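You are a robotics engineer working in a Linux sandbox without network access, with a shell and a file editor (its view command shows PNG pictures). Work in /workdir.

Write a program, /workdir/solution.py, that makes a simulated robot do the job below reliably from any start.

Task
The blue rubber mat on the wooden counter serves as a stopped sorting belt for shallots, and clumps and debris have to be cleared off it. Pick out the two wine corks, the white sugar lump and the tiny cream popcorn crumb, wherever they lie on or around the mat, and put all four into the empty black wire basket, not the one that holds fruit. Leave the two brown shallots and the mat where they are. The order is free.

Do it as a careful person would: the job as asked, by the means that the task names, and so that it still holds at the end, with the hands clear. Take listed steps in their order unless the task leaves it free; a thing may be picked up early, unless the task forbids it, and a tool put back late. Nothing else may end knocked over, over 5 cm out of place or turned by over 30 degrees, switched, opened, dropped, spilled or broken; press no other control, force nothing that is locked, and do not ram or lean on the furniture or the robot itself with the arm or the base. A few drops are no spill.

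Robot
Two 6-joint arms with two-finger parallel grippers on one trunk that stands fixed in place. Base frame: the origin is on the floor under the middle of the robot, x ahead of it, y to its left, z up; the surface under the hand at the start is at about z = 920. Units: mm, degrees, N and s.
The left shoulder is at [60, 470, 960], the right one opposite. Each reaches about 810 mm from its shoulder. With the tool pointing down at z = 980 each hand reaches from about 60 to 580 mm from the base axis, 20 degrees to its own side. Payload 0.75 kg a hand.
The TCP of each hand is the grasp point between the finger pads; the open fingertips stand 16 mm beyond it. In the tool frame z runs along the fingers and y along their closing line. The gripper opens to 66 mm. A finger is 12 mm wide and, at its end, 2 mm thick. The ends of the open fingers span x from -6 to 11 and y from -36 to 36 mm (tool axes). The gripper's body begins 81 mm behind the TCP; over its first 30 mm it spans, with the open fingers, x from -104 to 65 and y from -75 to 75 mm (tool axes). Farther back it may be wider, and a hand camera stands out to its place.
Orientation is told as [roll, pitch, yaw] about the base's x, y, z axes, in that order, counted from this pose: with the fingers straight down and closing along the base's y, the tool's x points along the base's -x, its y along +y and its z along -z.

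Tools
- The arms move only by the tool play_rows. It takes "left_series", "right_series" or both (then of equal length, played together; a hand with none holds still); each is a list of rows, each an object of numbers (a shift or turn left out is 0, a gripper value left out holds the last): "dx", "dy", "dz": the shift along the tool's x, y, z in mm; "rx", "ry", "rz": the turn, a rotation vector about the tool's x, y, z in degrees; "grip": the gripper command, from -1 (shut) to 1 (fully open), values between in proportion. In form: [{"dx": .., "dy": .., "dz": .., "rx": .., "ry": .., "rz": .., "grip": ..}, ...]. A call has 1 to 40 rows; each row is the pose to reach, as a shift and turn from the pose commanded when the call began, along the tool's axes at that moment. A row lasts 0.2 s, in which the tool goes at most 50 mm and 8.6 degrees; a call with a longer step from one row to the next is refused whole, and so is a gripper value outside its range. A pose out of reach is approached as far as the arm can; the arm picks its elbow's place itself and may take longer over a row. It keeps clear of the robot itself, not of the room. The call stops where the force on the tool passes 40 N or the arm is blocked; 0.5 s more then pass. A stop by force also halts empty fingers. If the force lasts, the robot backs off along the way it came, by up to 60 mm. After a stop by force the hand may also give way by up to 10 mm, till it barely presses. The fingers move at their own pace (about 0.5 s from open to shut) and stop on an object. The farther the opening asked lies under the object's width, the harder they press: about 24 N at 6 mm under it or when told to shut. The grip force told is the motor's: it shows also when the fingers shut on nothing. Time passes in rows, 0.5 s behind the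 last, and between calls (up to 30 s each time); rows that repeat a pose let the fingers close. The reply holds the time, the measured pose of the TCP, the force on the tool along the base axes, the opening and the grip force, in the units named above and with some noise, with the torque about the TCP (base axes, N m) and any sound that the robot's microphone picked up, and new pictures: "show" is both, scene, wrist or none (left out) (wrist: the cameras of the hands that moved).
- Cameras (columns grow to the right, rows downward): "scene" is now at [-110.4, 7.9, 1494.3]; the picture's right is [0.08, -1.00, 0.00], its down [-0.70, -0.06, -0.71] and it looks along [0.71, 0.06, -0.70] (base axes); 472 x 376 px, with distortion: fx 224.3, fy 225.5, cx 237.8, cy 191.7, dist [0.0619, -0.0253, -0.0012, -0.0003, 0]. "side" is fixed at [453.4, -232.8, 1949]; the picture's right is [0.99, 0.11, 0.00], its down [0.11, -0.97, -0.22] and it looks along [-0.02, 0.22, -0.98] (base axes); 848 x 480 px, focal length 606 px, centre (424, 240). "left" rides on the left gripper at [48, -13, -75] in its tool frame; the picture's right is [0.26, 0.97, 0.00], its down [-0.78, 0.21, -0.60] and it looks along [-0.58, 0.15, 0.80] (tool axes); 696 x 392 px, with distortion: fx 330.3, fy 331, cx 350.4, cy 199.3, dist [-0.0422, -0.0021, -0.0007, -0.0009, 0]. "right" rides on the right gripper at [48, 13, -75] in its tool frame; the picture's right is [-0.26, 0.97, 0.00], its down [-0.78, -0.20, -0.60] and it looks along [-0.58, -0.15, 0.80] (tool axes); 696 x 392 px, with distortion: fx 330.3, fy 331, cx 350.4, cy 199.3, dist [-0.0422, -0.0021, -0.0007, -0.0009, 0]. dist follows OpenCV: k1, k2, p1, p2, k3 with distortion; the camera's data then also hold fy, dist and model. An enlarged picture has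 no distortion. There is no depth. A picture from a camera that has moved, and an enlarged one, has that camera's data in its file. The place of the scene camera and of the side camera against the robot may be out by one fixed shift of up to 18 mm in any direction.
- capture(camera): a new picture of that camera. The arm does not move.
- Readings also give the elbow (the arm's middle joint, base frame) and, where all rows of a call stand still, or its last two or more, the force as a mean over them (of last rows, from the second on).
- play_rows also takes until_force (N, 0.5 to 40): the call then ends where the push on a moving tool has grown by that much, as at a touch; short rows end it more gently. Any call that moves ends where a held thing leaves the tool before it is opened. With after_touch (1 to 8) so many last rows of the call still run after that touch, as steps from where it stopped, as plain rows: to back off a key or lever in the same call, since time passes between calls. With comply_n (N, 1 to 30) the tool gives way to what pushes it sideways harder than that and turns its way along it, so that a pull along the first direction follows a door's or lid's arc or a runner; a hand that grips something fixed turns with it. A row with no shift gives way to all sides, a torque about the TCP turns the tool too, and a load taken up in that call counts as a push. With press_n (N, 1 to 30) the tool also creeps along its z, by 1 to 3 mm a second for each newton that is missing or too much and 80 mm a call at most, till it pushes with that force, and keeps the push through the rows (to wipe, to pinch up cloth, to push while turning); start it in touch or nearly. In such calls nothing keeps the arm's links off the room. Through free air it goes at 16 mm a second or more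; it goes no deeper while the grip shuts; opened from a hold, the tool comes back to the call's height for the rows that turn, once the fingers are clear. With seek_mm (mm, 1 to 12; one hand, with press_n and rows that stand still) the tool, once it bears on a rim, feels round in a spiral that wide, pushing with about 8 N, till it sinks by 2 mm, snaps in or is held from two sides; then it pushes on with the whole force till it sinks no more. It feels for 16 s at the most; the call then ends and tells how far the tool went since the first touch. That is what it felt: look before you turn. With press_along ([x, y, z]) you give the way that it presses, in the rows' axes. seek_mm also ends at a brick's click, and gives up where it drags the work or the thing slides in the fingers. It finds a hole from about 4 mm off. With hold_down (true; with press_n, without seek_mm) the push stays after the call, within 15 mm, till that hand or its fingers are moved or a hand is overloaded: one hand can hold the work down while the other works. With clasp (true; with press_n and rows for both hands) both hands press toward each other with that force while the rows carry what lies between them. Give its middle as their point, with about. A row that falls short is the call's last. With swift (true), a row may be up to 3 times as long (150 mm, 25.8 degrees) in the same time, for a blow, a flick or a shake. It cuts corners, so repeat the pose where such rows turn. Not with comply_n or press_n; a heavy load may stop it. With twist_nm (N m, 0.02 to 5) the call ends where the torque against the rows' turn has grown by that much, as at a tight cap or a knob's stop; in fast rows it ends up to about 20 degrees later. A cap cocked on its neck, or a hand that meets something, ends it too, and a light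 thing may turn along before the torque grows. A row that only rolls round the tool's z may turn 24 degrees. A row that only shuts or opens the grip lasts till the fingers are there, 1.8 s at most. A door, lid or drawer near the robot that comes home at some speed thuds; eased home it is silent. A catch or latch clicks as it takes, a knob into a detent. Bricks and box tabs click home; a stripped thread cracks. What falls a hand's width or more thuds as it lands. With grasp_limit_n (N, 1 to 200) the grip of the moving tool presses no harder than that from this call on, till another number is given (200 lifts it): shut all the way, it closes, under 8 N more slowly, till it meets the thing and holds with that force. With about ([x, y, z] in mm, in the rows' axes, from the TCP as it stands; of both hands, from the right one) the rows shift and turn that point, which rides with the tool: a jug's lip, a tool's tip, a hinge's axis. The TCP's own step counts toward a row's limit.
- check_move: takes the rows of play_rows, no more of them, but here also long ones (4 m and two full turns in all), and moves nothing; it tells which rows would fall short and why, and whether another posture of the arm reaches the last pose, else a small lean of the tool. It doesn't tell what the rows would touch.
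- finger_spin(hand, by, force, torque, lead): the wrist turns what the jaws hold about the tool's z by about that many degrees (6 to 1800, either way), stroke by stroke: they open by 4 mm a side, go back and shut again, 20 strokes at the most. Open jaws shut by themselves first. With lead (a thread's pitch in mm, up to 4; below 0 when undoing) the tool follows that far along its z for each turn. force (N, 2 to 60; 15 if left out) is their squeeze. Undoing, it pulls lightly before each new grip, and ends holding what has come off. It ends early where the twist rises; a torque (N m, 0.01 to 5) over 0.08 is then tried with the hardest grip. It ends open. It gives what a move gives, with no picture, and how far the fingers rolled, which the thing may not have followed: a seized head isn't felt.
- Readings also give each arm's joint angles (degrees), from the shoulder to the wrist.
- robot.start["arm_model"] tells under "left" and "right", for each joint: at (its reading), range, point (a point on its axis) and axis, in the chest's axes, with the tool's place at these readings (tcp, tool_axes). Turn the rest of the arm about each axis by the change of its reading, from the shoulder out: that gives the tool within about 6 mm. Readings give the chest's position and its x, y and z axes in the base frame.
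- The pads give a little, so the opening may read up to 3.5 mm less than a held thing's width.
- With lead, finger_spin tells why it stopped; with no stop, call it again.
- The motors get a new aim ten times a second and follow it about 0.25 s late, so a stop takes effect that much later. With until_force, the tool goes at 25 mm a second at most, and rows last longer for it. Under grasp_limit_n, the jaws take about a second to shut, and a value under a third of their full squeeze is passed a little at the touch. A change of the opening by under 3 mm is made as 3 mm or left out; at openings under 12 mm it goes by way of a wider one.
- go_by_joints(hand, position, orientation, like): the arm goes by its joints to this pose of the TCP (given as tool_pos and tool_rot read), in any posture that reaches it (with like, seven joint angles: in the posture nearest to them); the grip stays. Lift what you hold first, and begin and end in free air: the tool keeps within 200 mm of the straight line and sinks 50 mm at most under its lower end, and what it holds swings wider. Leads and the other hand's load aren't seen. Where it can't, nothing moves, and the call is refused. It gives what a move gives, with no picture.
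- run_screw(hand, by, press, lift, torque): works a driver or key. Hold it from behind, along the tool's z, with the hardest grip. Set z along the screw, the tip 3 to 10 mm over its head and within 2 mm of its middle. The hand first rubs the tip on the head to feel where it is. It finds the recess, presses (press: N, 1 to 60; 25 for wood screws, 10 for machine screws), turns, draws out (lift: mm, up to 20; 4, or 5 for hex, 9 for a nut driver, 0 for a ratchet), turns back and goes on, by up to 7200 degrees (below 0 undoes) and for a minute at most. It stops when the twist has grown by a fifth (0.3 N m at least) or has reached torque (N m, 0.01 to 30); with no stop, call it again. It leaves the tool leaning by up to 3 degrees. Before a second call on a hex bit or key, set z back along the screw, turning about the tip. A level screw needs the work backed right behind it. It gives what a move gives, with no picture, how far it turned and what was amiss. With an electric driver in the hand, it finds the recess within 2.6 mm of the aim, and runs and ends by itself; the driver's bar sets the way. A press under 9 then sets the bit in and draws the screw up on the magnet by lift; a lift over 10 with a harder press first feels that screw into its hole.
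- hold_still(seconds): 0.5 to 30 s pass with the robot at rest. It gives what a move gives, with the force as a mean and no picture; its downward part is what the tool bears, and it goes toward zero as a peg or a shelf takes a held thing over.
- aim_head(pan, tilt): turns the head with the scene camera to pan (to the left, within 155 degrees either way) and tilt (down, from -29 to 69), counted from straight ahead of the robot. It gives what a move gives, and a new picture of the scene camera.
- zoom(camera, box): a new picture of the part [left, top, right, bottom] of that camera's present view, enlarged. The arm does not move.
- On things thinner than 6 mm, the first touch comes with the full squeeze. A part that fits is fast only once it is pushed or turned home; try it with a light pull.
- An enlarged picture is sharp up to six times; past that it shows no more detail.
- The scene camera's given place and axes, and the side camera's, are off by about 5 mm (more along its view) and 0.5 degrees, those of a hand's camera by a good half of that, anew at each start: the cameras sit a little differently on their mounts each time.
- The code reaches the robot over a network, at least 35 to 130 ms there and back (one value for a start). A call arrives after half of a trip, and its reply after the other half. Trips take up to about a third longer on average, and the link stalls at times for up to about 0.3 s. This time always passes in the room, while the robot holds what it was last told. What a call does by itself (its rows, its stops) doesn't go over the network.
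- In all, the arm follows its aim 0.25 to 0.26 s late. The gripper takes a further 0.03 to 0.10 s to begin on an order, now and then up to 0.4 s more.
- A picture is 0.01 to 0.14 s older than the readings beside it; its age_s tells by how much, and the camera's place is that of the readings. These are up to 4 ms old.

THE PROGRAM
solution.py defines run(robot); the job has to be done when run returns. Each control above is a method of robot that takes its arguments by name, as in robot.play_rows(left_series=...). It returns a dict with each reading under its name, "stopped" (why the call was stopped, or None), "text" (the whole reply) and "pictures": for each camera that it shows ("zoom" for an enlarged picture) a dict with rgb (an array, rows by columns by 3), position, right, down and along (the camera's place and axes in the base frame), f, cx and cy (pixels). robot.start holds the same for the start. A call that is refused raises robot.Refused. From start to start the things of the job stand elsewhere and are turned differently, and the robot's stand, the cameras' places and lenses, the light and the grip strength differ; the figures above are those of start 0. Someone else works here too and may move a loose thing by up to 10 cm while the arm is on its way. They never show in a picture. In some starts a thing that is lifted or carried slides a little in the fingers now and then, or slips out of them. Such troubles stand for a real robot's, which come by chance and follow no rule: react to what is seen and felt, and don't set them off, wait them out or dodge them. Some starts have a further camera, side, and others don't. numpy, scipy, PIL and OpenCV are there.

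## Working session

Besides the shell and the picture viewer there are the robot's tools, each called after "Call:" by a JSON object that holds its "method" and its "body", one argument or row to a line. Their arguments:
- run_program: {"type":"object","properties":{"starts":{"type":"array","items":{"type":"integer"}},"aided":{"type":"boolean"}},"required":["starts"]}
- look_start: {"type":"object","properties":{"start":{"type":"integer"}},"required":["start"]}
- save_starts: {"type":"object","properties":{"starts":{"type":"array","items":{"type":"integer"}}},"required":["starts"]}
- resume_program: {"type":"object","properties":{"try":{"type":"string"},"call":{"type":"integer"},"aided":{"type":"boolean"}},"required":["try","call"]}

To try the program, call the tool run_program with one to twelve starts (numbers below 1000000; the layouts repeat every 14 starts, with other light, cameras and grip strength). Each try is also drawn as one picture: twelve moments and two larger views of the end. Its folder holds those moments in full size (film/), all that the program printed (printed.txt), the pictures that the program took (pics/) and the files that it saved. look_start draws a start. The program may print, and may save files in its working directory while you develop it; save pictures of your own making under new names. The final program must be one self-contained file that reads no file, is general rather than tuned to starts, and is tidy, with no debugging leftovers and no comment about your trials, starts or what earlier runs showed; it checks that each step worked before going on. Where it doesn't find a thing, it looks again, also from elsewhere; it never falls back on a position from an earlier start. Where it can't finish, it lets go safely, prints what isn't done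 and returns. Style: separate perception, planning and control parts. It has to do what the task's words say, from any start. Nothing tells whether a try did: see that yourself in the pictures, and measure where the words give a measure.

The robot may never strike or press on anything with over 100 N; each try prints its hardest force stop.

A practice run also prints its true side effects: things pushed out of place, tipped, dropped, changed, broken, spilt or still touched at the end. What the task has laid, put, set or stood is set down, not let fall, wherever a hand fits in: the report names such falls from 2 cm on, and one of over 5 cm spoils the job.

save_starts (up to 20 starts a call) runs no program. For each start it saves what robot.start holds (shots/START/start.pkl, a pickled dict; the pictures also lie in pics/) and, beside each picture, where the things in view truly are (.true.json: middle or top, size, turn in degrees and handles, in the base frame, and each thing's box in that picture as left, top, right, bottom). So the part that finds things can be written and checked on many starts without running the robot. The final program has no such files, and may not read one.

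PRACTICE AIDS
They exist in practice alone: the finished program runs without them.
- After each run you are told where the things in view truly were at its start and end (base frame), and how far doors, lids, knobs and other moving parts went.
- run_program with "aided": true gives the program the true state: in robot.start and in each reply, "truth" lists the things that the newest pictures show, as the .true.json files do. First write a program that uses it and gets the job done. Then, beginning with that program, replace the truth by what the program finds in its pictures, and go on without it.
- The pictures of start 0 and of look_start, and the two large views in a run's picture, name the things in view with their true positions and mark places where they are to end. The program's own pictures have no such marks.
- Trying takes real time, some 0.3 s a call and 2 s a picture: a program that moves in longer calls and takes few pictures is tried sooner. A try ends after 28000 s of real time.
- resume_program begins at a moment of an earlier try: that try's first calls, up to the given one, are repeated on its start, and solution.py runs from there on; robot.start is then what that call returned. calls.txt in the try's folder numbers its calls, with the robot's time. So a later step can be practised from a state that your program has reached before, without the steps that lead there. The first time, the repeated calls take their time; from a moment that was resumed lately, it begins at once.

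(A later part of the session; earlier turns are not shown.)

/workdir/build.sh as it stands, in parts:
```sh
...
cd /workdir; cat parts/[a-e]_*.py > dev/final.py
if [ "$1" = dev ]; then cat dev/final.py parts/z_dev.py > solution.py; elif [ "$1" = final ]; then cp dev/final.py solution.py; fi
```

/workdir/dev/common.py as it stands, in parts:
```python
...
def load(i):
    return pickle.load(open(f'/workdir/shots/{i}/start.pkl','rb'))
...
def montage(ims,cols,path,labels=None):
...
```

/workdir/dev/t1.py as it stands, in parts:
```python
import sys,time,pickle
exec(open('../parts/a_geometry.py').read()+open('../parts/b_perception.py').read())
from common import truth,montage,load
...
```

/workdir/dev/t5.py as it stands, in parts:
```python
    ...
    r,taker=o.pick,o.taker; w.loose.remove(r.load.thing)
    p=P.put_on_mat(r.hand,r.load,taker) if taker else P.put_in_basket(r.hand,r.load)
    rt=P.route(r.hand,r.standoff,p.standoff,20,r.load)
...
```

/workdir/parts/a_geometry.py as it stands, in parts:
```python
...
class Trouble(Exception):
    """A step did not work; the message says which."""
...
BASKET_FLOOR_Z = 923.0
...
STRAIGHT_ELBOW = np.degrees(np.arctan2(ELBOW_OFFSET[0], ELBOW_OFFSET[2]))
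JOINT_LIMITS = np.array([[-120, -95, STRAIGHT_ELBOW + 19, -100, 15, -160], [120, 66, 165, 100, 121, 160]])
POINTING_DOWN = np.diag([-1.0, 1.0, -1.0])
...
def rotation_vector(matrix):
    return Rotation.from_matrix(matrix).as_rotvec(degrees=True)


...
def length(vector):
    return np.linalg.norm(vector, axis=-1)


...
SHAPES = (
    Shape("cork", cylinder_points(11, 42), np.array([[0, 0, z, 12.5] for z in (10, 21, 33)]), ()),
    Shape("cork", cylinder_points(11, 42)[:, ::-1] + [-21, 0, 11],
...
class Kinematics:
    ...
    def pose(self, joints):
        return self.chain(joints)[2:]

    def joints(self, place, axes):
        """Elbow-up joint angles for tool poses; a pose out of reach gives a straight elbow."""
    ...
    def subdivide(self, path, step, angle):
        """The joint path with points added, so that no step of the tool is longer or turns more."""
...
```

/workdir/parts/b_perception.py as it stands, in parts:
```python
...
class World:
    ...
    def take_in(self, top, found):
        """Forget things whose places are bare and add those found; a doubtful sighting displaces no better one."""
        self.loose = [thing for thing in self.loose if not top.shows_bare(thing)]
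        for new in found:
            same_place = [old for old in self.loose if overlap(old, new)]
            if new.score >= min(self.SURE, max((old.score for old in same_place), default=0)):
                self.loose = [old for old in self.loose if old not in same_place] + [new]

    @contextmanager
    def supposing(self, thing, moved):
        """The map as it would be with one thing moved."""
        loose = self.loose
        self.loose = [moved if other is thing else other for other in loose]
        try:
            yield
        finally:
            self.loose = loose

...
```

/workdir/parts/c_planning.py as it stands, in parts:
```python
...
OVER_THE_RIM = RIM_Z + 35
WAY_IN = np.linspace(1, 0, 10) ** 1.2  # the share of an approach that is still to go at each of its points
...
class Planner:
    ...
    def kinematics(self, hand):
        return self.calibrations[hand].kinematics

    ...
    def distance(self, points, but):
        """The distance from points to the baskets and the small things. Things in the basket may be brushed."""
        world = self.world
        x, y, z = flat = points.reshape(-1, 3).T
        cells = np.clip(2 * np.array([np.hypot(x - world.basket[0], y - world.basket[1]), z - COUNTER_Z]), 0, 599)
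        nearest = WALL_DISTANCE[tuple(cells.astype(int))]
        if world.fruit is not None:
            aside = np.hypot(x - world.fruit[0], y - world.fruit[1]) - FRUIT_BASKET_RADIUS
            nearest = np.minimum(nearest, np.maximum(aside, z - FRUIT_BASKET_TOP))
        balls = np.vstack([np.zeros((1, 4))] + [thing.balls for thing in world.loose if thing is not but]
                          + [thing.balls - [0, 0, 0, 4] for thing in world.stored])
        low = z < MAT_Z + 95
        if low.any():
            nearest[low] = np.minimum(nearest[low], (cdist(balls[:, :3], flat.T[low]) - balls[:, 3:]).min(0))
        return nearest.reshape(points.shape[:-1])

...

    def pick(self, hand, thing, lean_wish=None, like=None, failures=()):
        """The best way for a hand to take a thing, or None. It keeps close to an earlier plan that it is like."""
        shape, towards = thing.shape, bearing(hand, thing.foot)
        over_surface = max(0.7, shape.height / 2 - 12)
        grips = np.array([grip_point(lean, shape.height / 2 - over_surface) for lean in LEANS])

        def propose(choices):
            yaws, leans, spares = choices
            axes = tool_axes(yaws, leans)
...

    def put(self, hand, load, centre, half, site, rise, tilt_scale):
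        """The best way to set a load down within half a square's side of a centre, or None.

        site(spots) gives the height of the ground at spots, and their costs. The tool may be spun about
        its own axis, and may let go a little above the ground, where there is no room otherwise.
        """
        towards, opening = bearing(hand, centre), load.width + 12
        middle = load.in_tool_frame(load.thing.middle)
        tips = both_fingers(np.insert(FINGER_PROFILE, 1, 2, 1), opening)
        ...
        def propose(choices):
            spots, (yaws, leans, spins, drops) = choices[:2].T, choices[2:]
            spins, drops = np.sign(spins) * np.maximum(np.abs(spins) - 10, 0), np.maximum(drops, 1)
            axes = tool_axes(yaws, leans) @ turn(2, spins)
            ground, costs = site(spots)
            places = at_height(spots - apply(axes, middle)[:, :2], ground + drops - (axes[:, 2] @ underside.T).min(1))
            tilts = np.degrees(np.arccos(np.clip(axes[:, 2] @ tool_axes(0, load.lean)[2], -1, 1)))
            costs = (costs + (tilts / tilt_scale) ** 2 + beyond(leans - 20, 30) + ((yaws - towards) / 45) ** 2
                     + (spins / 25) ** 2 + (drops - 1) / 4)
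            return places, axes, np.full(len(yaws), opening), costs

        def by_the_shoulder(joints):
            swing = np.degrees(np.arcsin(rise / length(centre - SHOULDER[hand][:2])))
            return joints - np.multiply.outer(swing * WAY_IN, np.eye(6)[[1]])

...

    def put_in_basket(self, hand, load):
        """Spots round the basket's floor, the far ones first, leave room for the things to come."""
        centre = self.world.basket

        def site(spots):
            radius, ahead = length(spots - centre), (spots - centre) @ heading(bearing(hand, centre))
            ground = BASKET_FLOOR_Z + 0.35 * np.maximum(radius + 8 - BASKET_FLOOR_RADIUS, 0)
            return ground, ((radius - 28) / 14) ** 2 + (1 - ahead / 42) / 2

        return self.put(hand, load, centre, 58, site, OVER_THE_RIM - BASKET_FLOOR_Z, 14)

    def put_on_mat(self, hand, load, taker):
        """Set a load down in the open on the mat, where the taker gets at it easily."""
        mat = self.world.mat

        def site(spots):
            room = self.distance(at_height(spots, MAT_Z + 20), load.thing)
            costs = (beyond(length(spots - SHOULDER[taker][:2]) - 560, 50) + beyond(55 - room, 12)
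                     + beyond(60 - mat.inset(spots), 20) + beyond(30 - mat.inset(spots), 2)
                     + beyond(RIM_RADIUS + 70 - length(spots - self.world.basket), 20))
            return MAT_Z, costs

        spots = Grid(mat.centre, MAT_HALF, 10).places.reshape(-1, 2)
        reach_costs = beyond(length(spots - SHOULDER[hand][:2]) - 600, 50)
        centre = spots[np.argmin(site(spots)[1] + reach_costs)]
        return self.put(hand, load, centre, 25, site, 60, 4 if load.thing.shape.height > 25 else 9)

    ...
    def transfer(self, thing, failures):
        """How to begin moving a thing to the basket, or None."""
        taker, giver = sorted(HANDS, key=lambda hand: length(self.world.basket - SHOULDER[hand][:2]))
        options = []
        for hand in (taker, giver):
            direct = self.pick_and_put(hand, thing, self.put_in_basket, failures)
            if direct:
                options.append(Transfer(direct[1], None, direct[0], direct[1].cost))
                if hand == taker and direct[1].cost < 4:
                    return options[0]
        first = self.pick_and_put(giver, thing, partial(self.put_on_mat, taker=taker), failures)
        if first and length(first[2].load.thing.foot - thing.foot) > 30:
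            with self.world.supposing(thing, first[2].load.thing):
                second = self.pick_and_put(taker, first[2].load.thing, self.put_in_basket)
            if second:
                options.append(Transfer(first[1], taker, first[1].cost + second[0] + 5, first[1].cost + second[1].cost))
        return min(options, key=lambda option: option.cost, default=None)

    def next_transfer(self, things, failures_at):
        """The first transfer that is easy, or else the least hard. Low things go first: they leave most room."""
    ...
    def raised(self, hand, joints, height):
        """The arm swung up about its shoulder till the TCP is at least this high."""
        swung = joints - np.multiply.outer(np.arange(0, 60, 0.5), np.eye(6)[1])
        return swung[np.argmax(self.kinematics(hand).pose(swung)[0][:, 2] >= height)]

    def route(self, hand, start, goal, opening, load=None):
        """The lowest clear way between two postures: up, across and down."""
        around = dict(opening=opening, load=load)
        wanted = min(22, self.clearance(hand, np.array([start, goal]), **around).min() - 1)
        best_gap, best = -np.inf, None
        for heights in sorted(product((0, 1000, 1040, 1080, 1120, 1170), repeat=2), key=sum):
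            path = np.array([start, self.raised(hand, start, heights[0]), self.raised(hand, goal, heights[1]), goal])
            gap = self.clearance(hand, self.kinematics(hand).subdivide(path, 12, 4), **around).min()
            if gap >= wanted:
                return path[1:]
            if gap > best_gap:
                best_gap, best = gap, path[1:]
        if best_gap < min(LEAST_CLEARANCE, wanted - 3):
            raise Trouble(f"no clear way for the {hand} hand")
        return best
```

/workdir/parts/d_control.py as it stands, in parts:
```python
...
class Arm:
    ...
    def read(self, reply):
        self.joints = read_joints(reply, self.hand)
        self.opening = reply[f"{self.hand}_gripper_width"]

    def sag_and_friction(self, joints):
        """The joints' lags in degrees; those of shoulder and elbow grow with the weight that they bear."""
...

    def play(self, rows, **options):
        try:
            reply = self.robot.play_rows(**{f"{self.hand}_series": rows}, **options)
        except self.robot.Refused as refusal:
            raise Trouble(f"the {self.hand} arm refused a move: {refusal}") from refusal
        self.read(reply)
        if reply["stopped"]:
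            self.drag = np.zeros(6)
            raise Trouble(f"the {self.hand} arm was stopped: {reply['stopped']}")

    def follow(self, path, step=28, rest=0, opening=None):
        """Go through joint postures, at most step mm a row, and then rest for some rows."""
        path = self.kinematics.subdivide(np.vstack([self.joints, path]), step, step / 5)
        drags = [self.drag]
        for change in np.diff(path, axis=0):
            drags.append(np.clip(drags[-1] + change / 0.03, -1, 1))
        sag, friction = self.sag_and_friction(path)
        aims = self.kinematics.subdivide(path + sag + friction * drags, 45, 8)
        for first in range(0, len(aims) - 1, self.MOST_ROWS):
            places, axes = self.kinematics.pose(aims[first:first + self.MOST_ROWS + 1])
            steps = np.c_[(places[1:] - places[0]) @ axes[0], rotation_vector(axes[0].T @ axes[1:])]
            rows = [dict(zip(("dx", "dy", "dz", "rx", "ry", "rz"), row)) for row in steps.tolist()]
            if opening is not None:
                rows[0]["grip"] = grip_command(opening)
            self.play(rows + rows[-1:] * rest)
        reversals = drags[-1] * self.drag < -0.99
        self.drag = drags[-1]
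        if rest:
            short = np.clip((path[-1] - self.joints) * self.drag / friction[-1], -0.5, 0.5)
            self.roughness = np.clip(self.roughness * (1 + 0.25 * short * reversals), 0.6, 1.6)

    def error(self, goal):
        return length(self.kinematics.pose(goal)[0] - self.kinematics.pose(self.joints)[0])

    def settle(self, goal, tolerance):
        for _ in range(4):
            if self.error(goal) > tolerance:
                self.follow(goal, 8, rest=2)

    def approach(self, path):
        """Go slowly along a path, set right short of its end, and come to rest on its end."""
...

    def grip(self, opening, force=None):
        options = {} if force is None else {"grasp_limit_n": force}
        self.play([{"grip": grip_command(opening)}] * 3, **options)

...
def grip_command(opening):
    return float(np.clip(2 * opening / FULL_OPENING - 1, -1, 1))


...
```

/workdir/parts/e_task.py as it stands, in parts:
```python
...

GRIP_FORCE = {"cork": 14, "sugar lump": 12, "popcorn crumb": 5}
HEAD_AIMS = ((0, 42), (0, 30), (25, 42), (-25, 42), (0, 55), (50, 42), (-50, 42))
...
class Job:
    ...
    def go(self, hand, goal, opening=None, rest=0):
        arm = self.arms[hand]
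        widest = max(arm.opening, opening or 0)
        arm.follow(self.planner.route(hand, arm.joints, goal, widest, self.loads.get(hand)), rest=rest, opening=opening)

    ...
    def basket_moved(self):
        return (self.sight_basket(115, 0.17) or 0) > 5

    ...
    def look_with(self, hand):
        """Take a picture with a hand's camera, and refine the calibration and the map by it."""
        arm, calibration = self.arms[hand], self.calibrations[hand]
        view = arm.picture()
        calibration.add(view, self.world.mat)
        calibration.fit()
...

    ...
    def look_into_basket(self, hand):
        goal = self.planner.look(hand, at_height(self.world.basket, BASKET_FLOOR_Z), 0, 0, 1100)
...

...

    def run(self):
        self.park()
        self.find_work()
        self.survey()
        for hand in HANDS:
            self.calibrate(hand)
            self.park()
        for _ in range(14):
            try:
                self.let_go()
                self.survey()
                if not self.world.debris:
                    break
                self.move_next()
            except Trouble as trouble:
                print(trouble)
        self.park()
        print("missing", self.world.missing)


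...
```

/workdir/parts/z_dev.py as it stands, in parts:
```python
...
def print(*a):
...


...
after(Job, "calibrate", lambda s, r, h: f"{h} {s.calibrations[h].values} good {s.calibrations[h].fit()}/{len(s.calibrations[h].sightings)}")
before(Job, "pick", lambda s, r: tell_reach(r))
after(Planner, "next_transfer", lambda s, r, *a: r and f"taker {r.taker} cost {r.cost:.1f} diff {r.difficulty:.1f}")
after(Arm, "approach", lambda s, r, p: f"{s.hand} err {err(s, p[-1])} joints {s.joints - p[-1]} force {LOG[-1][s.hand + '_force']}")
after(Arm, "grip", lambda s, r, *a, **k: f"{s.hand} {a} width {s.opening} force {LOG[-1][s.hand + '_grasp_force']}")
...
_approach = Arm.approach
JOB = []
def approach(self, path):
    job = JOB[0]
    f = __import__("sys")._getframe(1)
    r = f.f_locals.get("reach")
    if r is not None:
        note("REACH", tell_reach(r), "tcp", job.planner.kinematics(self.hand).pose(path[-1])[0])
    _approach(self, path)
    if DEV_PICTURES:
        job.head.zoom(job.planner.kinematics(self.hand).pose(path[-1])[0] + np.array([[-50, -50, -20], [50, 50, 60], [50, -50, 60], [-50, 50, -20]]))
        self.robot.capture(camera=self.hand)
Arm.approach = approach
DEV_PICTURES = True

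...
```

View /workdir/dev/view/m.png

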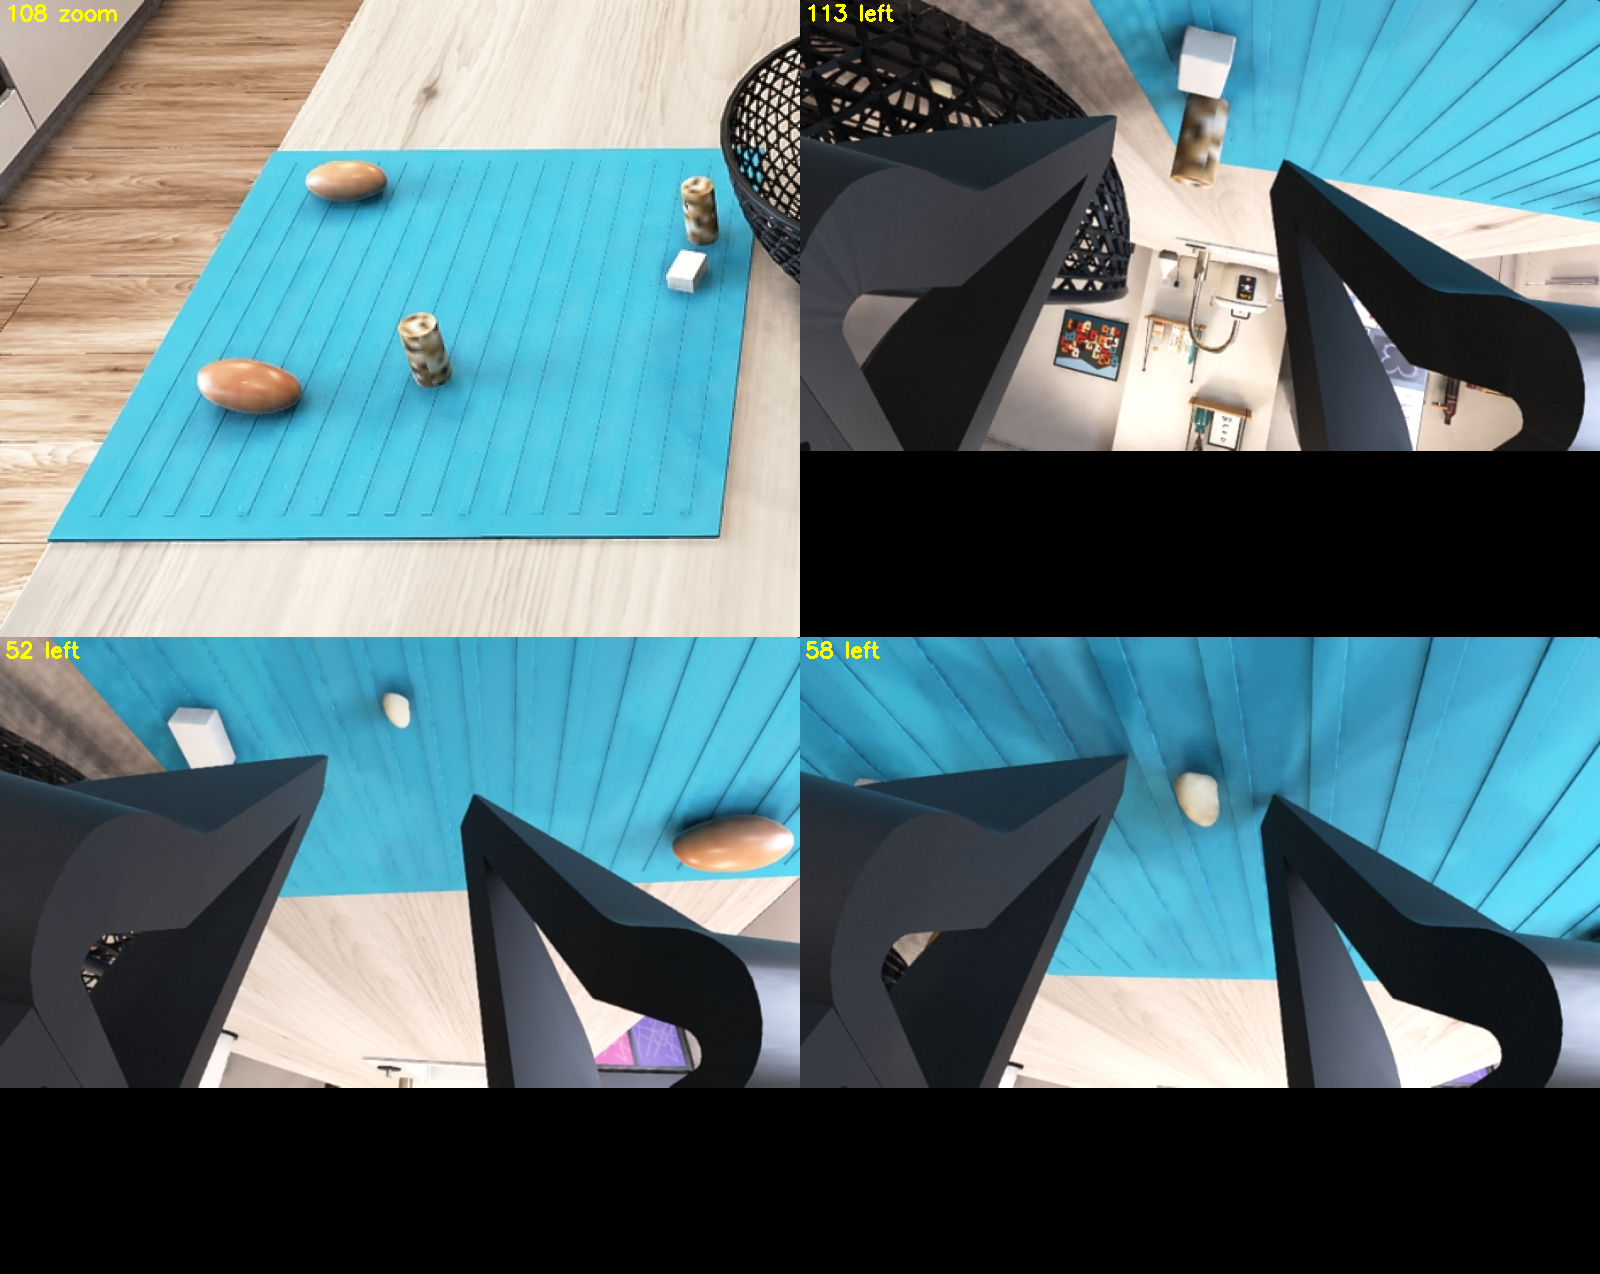

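```bash
cd /workdir/dev; cat > moves.py <<'EOF'
import pickle,sys,numpy as np
for run in sys.argv[1:]:
    L=pickle.load(open(f'/workdir/runs/{run}/log.pkl','rb')); last={}; print('==',run)
    for i,d in enumerate(L):
        for t in d.get('truth') or []:
            if t['name'] in ('mesh basket','shallot','drying mat'):
                key=t['name']; c=np.array(t['centre'])
                if key=='shallot': key+=str(int(c[0]>np.mean([u['centre'][0] for u in L[6]['truth'] if u['name']=='shallot'] or [0])))
                if key in last and np.linalg.norm(last[key][1]-c)>1.5 and key[:5]!='shall': print(key,'moved between',last[key][0],i+1,last[key][1],c)
                last[key]=(i+1,c)
EOF
python3 moves.py 006_start0 007_start{2,5,8,9}; awk -F'[][ ]+' '($2>=24 && $2<=95)' ../runs/007_start9/log.txt | grep -v take_in | cut -c1-170
```

```text
== 006_start0
mesh basket moved between 70 71 [ 508. -125.  973.] [ 510. -127.  973.]
== 007_start2
== 007_start5
== 007_start8
== 007_start9
mesh basket moved between 40 41 [ 610. -213.  973.] [ 553. -245.  973.]
[ 24   31.0] calibrate left [  0.6  -0.4   0.4  -2.3  -0.5   3.5 -12.7   3.3   1.9  -0.    0.1  -4.3   1.6   3.5   0.3  -0.1   0. ] good 6/6
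[ 25   43.4] follow left to [ 260.  470. 1160.] err [0.1 1.9 0.3] F [9.5, -0.8, 8.4] w 66.1
[ 26   47.4] follow right to [ 287.1 -117.2 1187. ] err [ 1.2  0.9 -0.8] F [-9.3, -15.8, -14.8] w 66.1
[ 29   51.8] follow right to [ 353.6  -60.1 1107. ] err [-0.5 -1.6 -3.9] F [-3.0, -2.3, 1.7] w 66.1
[ 32   56.5] follow right to [ 253.1   58.6 1107. ] err [-1.4  0.7  2.5] F [-4.2, -16.9, -7.2] w 66.1
[ 35   60.6] follow right to [ 435.3    8.8 1087. ] err [-0.1  0.1 -1.1] F [14.6, 20.6, 7.0] w 66.1
[ 38   64.5] follow right to [ 518.9 -131.6 1107. ] err [ 1.2 -0.2  1.4] F [3.9, 3.3, -5.4] w 66.1
[ 41   68.8] follow right to [ 394.5 -120.2 1107. ] err [-0.8  0.9 -0.5] F [11.3, 12.6, 5.1] w 66.1
[ 43   70.0] calibrate right [  0.6   0.6  -0.2  -2.5  -0.2   1.3 -18.2   2.5   3.4  -0.2  -0.3   0.3  -3.    0.3   0.    0.   -0. ] good 6/6
[ 44   83.3] follow right to [ 260. -470. 1160.] err [-1.4  0.1 -0.3] F [9.5, 1.1, 7.2] w 66.1
[ 45   83.3] sight_basket 64.4980619863884 [ 537.9 -245. ]
[ 46   83.3] survey MAP cork(388,53 y0 s0.90) cork(484,55 y0 s0.94) popco(549,57 y0 s0.83) sugar(502,108 y75 s0.93) shall(460,195 y78 s0.85) shall(661,198 y90 s0.92) | st
[ 46   83.3] next_transfer taker right cost 7.1 diff 1.9
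[ 46   83.3] >pick left popco(549,57 y0 s0.83) yaw -73 lean 37 open 34 bend 38 cost 1.9
[ 47   90.4] follow left to [ 539.4  104.9 1074.2] err [ 2.  -0.2 -2. ] F [-19.5, 11.8, -8.0] w 33.9
[ 49   92.6] follow left to [547.9 100.  995.2] err [-0.5 -1.3 -1.2] F [-1.7, 1.7, 4.5] w 33.9
[ 52   95.5] follow left to [546.9  99.5 995.8] err [-0.1 -0.5  1.6] F [1.3, -1.7, -6.1] w 33.9
[ 52   95.5] REACH left popco(548,57 y0 s0.83) yaw -73 lean 37 open 34 bend 38 cost 1.8 tcp [547.6  58.8 941.9]
[ 53   98.3] follow left to [558.6  59.1 940.3] err [ 0.2  1.4 -0.2] F [-22.4, 14.9, -3.5] w 33.9
[ 54   99.7] follow left to [559.5  56.  936. ] err [0.6 0.  1.2] F [-23.0, 15.9, -0.9] w 33.9
[ 55  100.9] follow left to [559.5  56.  936. ] err [ 0.8 -0.3  1. ] F [4.0, -1.3, 8.8] w 33.9
[ 56  102.0] follow left to [559.5  56.  936. ] err [ 0.8 -0.2  1. ] F [5.6, -1.6, 6.6] w 33.9
[ 57  103.2] follow left to [559.5  56.  936. ] err [ 0.4 -0.1  1.2] F [-19.5, 13.0, -0.9] w 33.6
[ 58  104.4] follow left to [559.5  56.  936. ] err [0.3 0.  0.9] F [23.9, -12.3, 14.3] w 33.6
[ 58  104.4] approach left err [0.3 0.  0.9] joints [ 0.1 -0.2  0.4 -0.4 -0.4  0.3] force [23.9, -12.3, 14.3]
[ 61  110.2] grip left (0, 5) width 14.5 force 4.1
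[ 62  112.5] follow left to [546.9  99.5 995.8] err [ 1.1  0.1 -4.9] F [23.1, -15.3, 2.2] w 14.2
[ 63  115.5] follow left to [ 428.6  -31.7 1001. ] err [-0.2  0.1  1.4] F [12.1, -16.6, 0.7] w 14.2
[ 64  115.5] REACH left popco(417,-31 y20 s0.83) yaw -54 lean 35 open 28 bend 58 cost 0.3 tcp [416.4 -29.1 942.9]
[ 65  118.4] follow left to [429.3 -32.6 944.3] err [-0.9 -1.9 -0.6] F [0.8, -2.3, 6.1] w 14.2
[ 66  119.6] follow left to [429.3 -32.6 944.3] err [ 0.6  1.8 -1.8] F [-14.6, 18.9, -3.7] w 14.2
[ 67  120.8] follow left to [429.3 -32.6 944.3] err [ 0.4 -1.   0.2] F [10.4, -15.7, -2.8] w 14.2
[ 68  122.2] follow left to [429.2 -32.5 939.9] err [-0.4  0.4  0.4] F [2.5, -5.6, 6.3] w 14.2
[ 68  122.2] approach left err [-0.4  0.4  0.4] joints [ 0.1 -0.3  0.5 -0.5 -0.4  0.6] force [2.5, -5.6, 6.3]
[ 71  124.2] grip left (27.5,) width 27.3 force 0.0
[ 72  126.6] follow left to [ 428.6  -31.7 1001. ] err [ 0.1 -0.4  3.8] F [4.6, -5.4, -3.8] w 27.3
[ 73  131.6] follow left to [ 260.  470. 1160.] err [ 0.8  1.6 -0.3] F [9.1, -1.2, 8.8] w 27.3
[ 75  131.6] survey MAP popco(420,-29 y0 s0.85) cork(388,53 y0 s0.91) cork(484,55 y0 s0.95) sugar(502,108 y75 s0.93) shall(460,195 y78 s0.85) shall(661,198 y90 s0.92) | s
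[ 75  131.6] next_transfer taker None cost 0.2 diff 0.0
[ 75  131.6] >pick right popco(420,-29 y0 s0.85) yaw 51 lean 17 open 37 bend 48 cost 0.0
[ 76  138.2] follow right to [ 413.7  -55.8 1081. ] err [-0.5 -0.4 -2.9] F [-12.1, -14.6, -6.9] w 37.1
[ 77  138.2] sight_basket None [ 537.9 -245. ]
[ 78  140.3] follow right to [ 420.8  -47.8 1013.8] err [0.8 1.2 0.8] F [-8.0, -7.2, 0.5] w 37.1
[ 81  144.3] follow right to [ 419.1  -47.7 1014.6] err [ 0.2 -1.6 -3.4] F [16.4, 16.8, 2.6] w 37.1
[ 81  144.3] REACH right popco(418,-28 y0 s0.84) yaw 51 lean 17 open 37 bend 48 cost 0.0 tcp [418.5 -28.3 941.6]
[ 82  147.1] follow right to [432.4 -31.8 948.3] err [ 0.3 -0.1  1.1] F [2.9, 2.5, 5.8] w 37.1
[ 83  148.5] follow right to [433.4 -30.6 943.2] err [0.2 0.2 0.5] F [-6.9, -8.2, 1.8] w 37.1
[ 83  148.5] approach right err [0.2 0.2 0.5] joints [ 0.   0.1 -0.2 -0.1  0.2  0.5] force [-6.9, -8.2, 1.8]
[ 86  151.4] grip right (0, 5) width 14.2 force 4.6
[ 87  153.8] follow right to [ 419.1  -47.7 1014.6] err [0.1 0.3 0.4] F [0.5, 0.8, -7.8] w 14.2
[ 88  157.3] follow right to [ 565.1 -239.  1093.7] err [-0.  -2.  -0.7] F [17.8, 8.4, 6.0] w 14.2
[ 89  157.3] REACH right popco(564,-232 y155 s0.84) yaw 26 lean 17 open 27 bend 54 cost 0.2 tcp [ 564.2 -231.6  942.6]
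[ 90  160.1] STOPPED stopped in row 8 (right hand): the held thing left the tool; the commanded pose is now the measured one [0.8, -0.4, 1.4] [-0.6, -0.6, -1.8]
[ 90  160.1] SOUND heard: thud
[ 91  161.9] follow right to [ 565.1 -239.  1093.7] err [ 0.3 -0.3 -2.4] F [2.2, 2.9, -6.0] w 0.3
[ 91  161.9] PRINT the right arm was stopped: stopped in row 8 (right hand): the held thing left the tool; the commanded pose is now the measured one
[ 92  165.7] follow right to [ 260. -470. 1160.] err [ 0.4 -1.6 -0.6] F [9.4, 1.5, 7.1] w 0.3
[ 94  165.7] survey MAP cork(388,53 y0 s0.91) cork(484,55 y0 s0.94) sugar(502,108 y75 s0.93) shall(460,195 y78 s0.85) shall(661,198 y90 s0.92) | stored 
[ 94  165.7] next_transfer taker right cost 7.3 diff 2.1
[ 94  165.7] >pick left sugar(502,108 y75 s0.93) yaw -101 lean 29 open 45 bend 35 cost 2.0
[ 95  172.9] follow left to [ 513.3  148.4 1074.1] err [ 2.4  2.4 -9.8] F [-23.5, 12.9, -9.6] w 45.2
```

```bash
cd /workdir; python3 - <<'EOF'
import re
def sub(path, old, new, count=1):
    s=open(path).read(); assert old in s, (path, old[:60]); open(path,'w').write(s.replace(old,new,count))
A,B,C,D,E=[f'parts/{n}' for n in ('a_geometry.py','b_perception.py','c_planning.py','d_control.py','e_task.py')]
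sub(A,"JOINT_LIMITS = np.array","STRETCHED_ELBOW = STRAIGHT_ELBOW + 32  # below this, the joints' friction alone can read as a hard push\nJOINT_LIMITS = np.array")
sub(A,"np.array([[0, 0, z, 12.5] for z in (10, 21, 33)]), ()),","np.array([[0, 0, z, 12.5] for z in (10, 22, 34)]), ()),")
# planning
sub(C,"""                          + [thing.balls - [0, 0, 0, 4] for thing in world.stored])""","""                          + [thing.balls for thing in world.stored])""")
sub(C,''' Things in the basket may be brushed."""''','''"""''')
sub(C,"""            return joints - np.multiply.outer(swing * WAY_IN, np.eye(6)[[1]])""","""            return joints - np.multiply.outer(WAY_IN, [[0, swing - 1.5, 2, 0, 0, 0]])""")
sub(C,"""    def put(self, hand, load, centre, half, site, rise, tilt_scale):""","""    def put(self, hand, load, centre, half, site, rise, tilt_scale, failures):""")
sub(C,"""                     + (spins / 25) ** 2 + (drops - 1) / 4)
""","""                     + (spins / 25) ** 2 + (drops - 1) / 4)
            for failed in failures:
                costs += 15 * np.exp(-(length(spots - failed.load.thing.foot[:2]) / 25) ** 2)
""")
sub(C,"def put_in_basket(self, hand, load):","def put_in_basket(self, hand, load, failures=()):")
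sub(C,"OVER_THE_RIM - BASKET_FLOOR_Z, 14)","OVER_THE_RIM - BASKET_FLOOR_Z, 14, failures)")
sub(C,"def put_on_mat(self, hand, load, taker):","def put_on_mat(self, taker, hand, load, failures=()):")
sub(C,"4 if load.thing.shape.height > 25 else 9)","4 if load.thing.shape.height > 25 else 9, failures)")
sub(C,"partial(self.put_on_mat, taker=taker)","partial(self.put_on_mat, taker)")
sub(C,"""    def route(self, hand, start, goal, opening, load=None):""",'''    def way_up(self, hand, joints, height):
        """Postures that raise the TCP to a height, and then bend the elbow if it is stretched.

        Shoulder and elbow turn the same way round meanwhile, so that their frictions cancel in the force reading.
        """
        flex = max(STRETCHED_ELBOW - joints[2], 0) * np.array([0, 0, 1, 0, -1, 0])
        top = self.raised(hand, joints + flex, height)
        return [joints, top - flex - [0, 0.7, 0.7, 0, 0, 0], top] if flex.any() else [joints, top]

    def route(self, hand, start, goal, opening, load=None):''')
sub(C,"""            path = np.array([start, self.raised(hand, start, heights[0]), self.raised(hand, goal, heights[1]), goal])""","""            path = np.array(self.way_up(hand, start, heights[0]) + self.way_up(hand, goal, heights[1])[::-1])""")
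s=open(D).read()
a=s.index("    def play(self"); b=s.index("    def grip(self")
s=s[:a]+'''    def play(self, rows, **options):
        """Play rows. Returns False if a force that may be mere friction has stopped them."""
        try:
            reply = self.robot.play_rows(**{f"{self.hand}_series": rows}, **options)
        except self.robot.Refused as refusal:
            raise Trouble(f"the {self.hand} arm refused a move: {refusal}") from refusal
        self.read(reply)
        if reply["stopped"]:
            self.drag = np.zeros(6)
            if "force" not in reply["stopped"] or self.joints[2] > STRETCHED_ELBOW + 10:
                raise Trouble(f"the {self.hand} arm was {reply['stopped']}")
        return not reply["stopped"]

    def track(self, path, rest, opening):
        """Play a finely divided path that begins at the present posture. Returns whether it was played through."""
        drags = [self.drag]
        for change in np.diff(path, axis=0):
            drags.append(np.clip(drags[-1] + change / 0.03, -1, 1))
        sag, friction = self.sag_and_friction(path)
        aims = self.kinematics.subdivide(path + sag + friction * drags, 45, 8)
        for first in range(0, len(aims) - 1, self.MOST_ROWS):
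            places, axes = self.kinematics.pose(aims[first:first + self.MOST_ROWS + 1])
            steps = np.c_[(places[1:] - places[0]) @ axes[0], rotation_vector(axes[0].T @ axes[1:])]
            rows = [dict(zip(("dx", "dy", "dz", "rx", "ry", "rz"), row)) for row in steps.tolist()]
            if opening is not None:
                rows[0]["grip"] = grip_command(opening)
            if not self.play(rows + rows[-1:] * rest):
                return False
        self.drag = drags[-1]
        return True

    def follow(self, path, step=28, rest=0, opening=None):
        """Go through joint postures, at most step mm a row, and then rest for some rows."""
        for _ in range(3):
            path = self.kinematics.subdivide(np.vstack([self.joints, path]), step, step / 5)
            if self.track(path, rest, opening):
                return
            path = path[min(self.error(path).argmin() + 1, len(path) - 1):]
        raise Trouble(f"the {self.hand} arm keeps being stopped by a force")

    def error(self, goal):
        return length(self.kinematics.pose(goal)[0] - self.kinematics.pose(self.joints)[0])

    def settle(self, goal, tolerance):
        """Set the arm right in free air, and learn its friction from how far the joints that reverse fall short."""
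        for _ in range(3):
            if self.error(goal) > tolerance:
                before = self.drag
                self.follow(goal, 8, rest=2)
                short = np.clip((goal - self.joints) * self.drag / self.sag_and_friction(goal)[1], -0.5, 0.5)
                self.roughness = np.clip(self.roughness * (1 + 0.25 * short * (before * self.drag < -0.99)), 0.6, 1.6)

    def approach(self, path, tolerance):
        """Go slowly along a path, set right short of its end, and land. Returns how far off its end the hand stays."""
        self.follow(path[:-1], 10, rest=2)
        if self.error(path[-2]) < 10:
            self.settle(path[-2], 1.3 * tolerance)
            self.follow(path[-1], 4, rest=2)
            for slack in (1, 1.5):
                if slack * tolerance < self.error(path[-1]) < 8:
                    self.follow(path[-1], 4, rest=2)
        return self.error(path[-1])

    def withdraw(self, path):
        """Go back along a path to its beginning, from the nearest point of it."""
        self.follow(path[max(self.error(path).argmin() - 1, 0)::-1], 12)

'''+s[b:]
open(D,'w').write(s)
s=open(E).read()
s=s.replace('"popcorn crumb": 5}','"popcorn crumb": 10}')
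a=s.index("    def pick(self"); b=s.index("    def run(self")
s=s[:a]+'''    def line_up(self, reach):
        """Bring a hand to the stand-off of a pick, sighting the thing afresh. Returns the pick as then planned."""
        hand, arm, planner = reach.hand, self.arms[reach.hand], self.planner
        self.go(hand, planner.raised(hand, reach.standoff, OVER_THE_RIM + 16), reach.opening)
        if self.basket_moved():
            raise Trouble("the basket has been moved")
        for _ in range(4):
            self.go(hand, reach.standoff, reach.opening, rest=2)
            self.look_with(hand)
            kind, thing = reach.load.thing.kind, self.world.nearest_like(reach.load.thing, 30)
            if thing is None:
                raise Trouble(f"the {kind} is not where it was")
            reach = planner.pick(hand, thing, reach.load.lean, like=reach, failures=self.failures_at(thing))
            if reach is None:
                raise Trouble(f"the {hand} hand cannot get at the {kind}")
            if arm.error(reach.standoff) < 15 and np.abs(reach.standoff - arm.joints).max() < 12:
                break
        else:
            self.go(hand, reach.standoff, reach.opening)
        arm.follow(reach.standoff, 10, opening=reach.opening)
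        return reach

    def pick(self, reach):
        arm, load = self.arms[reach.hand], reach.load
        try:
            if arm.approach(reach.path, 1.4) > 6:
                raise Trouble(f"something holds the {reach.hand} hand back from the {load.thing.kind}")
            arm.grip(0, GRIP_FORCE[load.thing.kind])
            if not self.holds(reach.hand, load):
                closed_to = arm.opening
                arm.grip(reach.opening)
                raise Trouble(f"the fingers shut to {closed_to:.0f} mm at the {load.thing.kind}")
            self.loads[reach.hand] = replace(load, width=arm.opening + 1)
            self.world.loose.remove(load.thing)
        finally:
            arm.withdraw(reach.path)

    def holds(self, hand, load):
        """Whether the fingers stand as far apart as they would with this load between them."""
        return 0.8 * np.ptp(load.thing.shape.points, axis=0).min() - 4.5 < self.arms[hand].opening < load.width + 7

    def failures_at(self, thing):
        return [reach for reach in self.failures if length(reach.load.thing.foot - thing.foot) < 15]

    def put(self, hand, plan, register):
        """Set a hand's load down where plan(hand, load, failures) says, and enter it in a register."""
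        arm, load, failures = self.arms[hand], self.loads[hand], []
        for _ in range(5):
            reach = plan(hand, load, failures)
            if reach is None:
                break
            self.go(hand, reach.standoff, rest=1)
            if self.basket_moved():
                continue
            try:
                arm.follow(reach.path[:4], 10)
                if self.basket_moved():
                    continue
                if arm.approach(reach.path[4:], 3.0) > 14:
                    failures.append(reach)
                    continue
                if not self.holds(hand, load):
                    raise Trouble(f"the {load.thing.kind} has slipped out")
                arm.grip(reach.opening)
                del self.loads[hand]
                register.append(reach.load.thing)
                return
            finally:
                arm.withdraw(reach.path)
        raise Trouble(f"no way to set the {load.thing.kind} down")

    def let_go(self):
        """Set down on the mat whatever a hand still holds."""
        for hand, load in list(self.loads.items()):
            if self.holds(hand, load):
                self.put(hand, partial(self.planner.put_on_mat, hand), self.world.loose)
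            else:
                del self.loads[hand]

    def move_next(self):
        """Move the thing that is easiest to get at: into the basket, or to where the other hand can take it."""
        transfer = self.planner.next_transfer(self.world.debris, self.failures_at)
        if transfer is None:
            raise Trouble("no hand can get at what is left")
        reach, taker = transfer.pick, transfer.taker
        try:
            reach = self.line_up(reach)
            self.pick(reach)
        except Trouble:
            self.failures.append(reach)
            raise
        if taker:
            self.put(reach.hand, partial(self.planner.put_on_mat, taker), self.world.loose)
        else:
            self.put(reach.hand, self.planner.put_in_basket, self.world.stored)
            self.look_into_basket(reach.hand)

'''+s[b:]
open(E,'w').write(s)
sub(B,"""    @contextmanager
    def supposing""",'''    def nearest_like(self, thing, reach):
        """The loose thing of the same kind that lies nearest to a thing, within reach."""
        alike = [other for other in self.loose if other.kind == thing.kind and length(other.foot - thing.foot) < reach]
        return min(alike, key=lambda other: length(other.foot - thing.foot), default=None)

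    @contextmanager
    def supposing''')
Z='parts/z_dev.py'
sub(Z,'lambda s, r, p: f"{s.hand} err','lambda s, r, p, t: f"{s.hand} err')
sub(Z,"def approach(self, path):","def approach(self, path, tolerance):")
sub(Z,"    _approach(self, path)\n","    result = _approach(self, path, tolerance)\n")
sub(Z,"        self.robot.capture(camera=self.hand)\n","        self.robot.capture(camera=self.hand)\n    return result\n")
sub(Z,'before(Job, "pick"','before(Job, "line_up"')
sub('dev/t5.py',"P.put_on_mat(r.hand,r.load,taker)","P.put_on_mat(taker,r.hand,r.load)")
EOF
./build.sh dev; cd dev; export OMP_NUM_THREADS=1 OPENBLAS_NUM_THREADS=1; python3 t5.py 2 5 8; python3 -c "
from common import *
ims=[np.ascontiguousarray(load(i)['pictures']['scene']['rgb']) for i in (7,3,13,1,6,10)]
montage(ims,3,'view/m.png',[7,3,13,1,6,10])"
```

```text
== layout 2
popco [463. 173.] l yaw  -0 lean 27 bend 87 c  0.2 gap 50 -> mat [-108. -137.] l yaw  13 lean 33 bend 34 c  6.0 gap 15 spin -4 low 1 [1009. 1001. 1001.] 1.1s
popco [517. -12.] r yaw  10 lean 30 bend 41 c  0.6 gap 17 -> BAS [22. -7.] r yaw  -4 lean 44 bend 24 c  9.7 gap 10 spin 10 low 3 [1173. 1039. 1097. 1083.] 0.4s
sugar [666. 183.] l yaw -35 lean 44 bend 37 c  3.1 gap 23 -> mat [-114. -137.] l yaw  14 lean 40 bend 46 c  4.8 gap 17 spin -0 low 1 [ 995. 1082. 1001.] 0.5s
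sugar [511. -12.] r yaw   8 lean 29 bend 40 c  2.7 gap 12 -> BAS [16. 25.] r yaw   6 lean 49 bend 26 c 11.4 gap 11 spin 8 low 11 [1123. 1065. 1112. 1098.] 0.4s
cork [462.  19.] r yaw   0 lean 28 bend 41 c  0.2 gap 59 -> BAS [ 34. -28.] r yaw -14 lean 50 bend 26 c 13.2 gap  7 spin -1 low 1 [1120. 1063. 1109. 1095.] 0.4s
cork [568. 128.] l yaw   1 lean 22 bend 42 c  0.0 gap 34 -> mat [-139. -115.] l yaw  -1 lean 24 bend 36 c  4.3 gap 66 spin -0 low 1 [1020. 1008. 1008.] 0.6s
cork [486.  10.] r yaw  -0 lean 30 bend 40 c  0.4 gap 56 -> BAS [-2. 45.] r yaw  16 lean 53 bend 28 c 14.4 gap  8 spin 0 low 9 [1084. 1083. 1118. 1103.] 0.4s
== layout 5
popco [573. 224.] l yaw  -0 lean 13 bend 42 c  0.0 gap 37 -> mat [-147. -147.] l yaw  -1 lean 13 bend 77 c  8.1 gap 55 spin -0 low 1 [1014. 1003. 1003.] 0.8s
popco [395. 128.] r yaw   0 lean 40 bend 39 c  1.7 gap 31 -> BAS [27.  6.] r yaw  -3 lean 46 bend 25 c  7.0 gap 12 spin 8 low 3 [1125. 1048. 1100. 1086.] 0.4s
sugar [574. 134.] l yaw  13 lean 47 bend 73 c  4.8 gap 12 -> mat [-146. -146.] l yaw  -9 lean 44 bend105 c  8.9 gap 24 spin -0 low 1 [ 992. 1005. 1005.] 0.6s
sugar [396. 129.] r yaw -17 lean 42 bend 38 c  2.2 gap 27 -> BAS [ 6. 29.] r yaw   9 lean 49 bend 30 c  9.4 gap 10 spin -7 low 13 [1085. 1087. 1112. 1097.] 0.4s
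cork [618. 129.] l yaw -33 lean 40 bend 38 c  2.1 gap 16 -> mat [-146. -147.] l yaw  -1 lean 39 bend 99 c  8.6 gap 41 spin -0 low 1 [1008. 1014. 1014.] 0.7s
cork [396. 128.] r yaw   0 lean 42 bend 38 c  2.1 gap 35 -> BAS [ 18. -18.] r yaw  -7 lean 45 bend 32 c  7.8 gap  7 spin 0 low 4 [1083. 1091. 1107. 1092.] 0.3s
cork [485. 278.] l yaw   0 lean  1 bend 56 c  0.0 gap 40 -> mat [-148. -148.] l yaw  -3 lean  1 bend 62 c  8.1 gap 28 spin 0 low 1 [1023. 1008. 1008.] 0.9s
cork [394. 127.] r yaw   0 lean 41 bend 38 c  1.9 gap 37 -> BAS [48. -1.] r yaw  -5 lean 55 bend 28 c 12.2 gap  6 spin 2 low 1 [1084. 1082. 1115. 1100.] 0.5s
== layout 8
cork [428.  76.] r yaw  -0 lean 34 bend 40 c  0.9 gap 49 -> BAS [ 23. -15.] r yaw  -6 lean 47 bend 22 c 10.0 gap  9 spin -0 low 1 [1082. 1086. 1150. 1092.] 1.7s
popco [496. 248.] l yaw   0 lean 16 bend 75 c  0.0 gap 20 -> mat [-146. -146.] l yaw   0 lean 17 bend 58 c  6.8 gap 63 spin 0 low 1 [1014. 1001. 1001.] 0.9s
popco [449.  79.] r yaw  -0 lean 36 bend 39 c  1.1 gap 37 -> BAS [ 7. 28.] r yaw  -1 lean 48 bend 21 c 17.3 gap  6 spin 12 low 14 [1002. 1175. 1244. 1095.] 0.5s
cork [600. 210.] l yaw  -0 lean 20 bend 42 c  0.0 gap 71 -> mat [-145. -145.] l yaw  -3 lean 20 bend 61 c  6.8 gap 71 spin -0 low 1 [1021. 1010. 1010.] 1.6s
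cork [450.  80.] r yaw  -0 lean 38 bend 39 c  1.5 gap 42 -> BAS [-10.  39.] r yaw  15 lean 52 bend 25 c 14.7 gap  6 spin 0 low 10 [1123. 1066. 1116. 1101.] 0.8s
STUCK [('sugar lump', array([678., 117., 923.]))]
```

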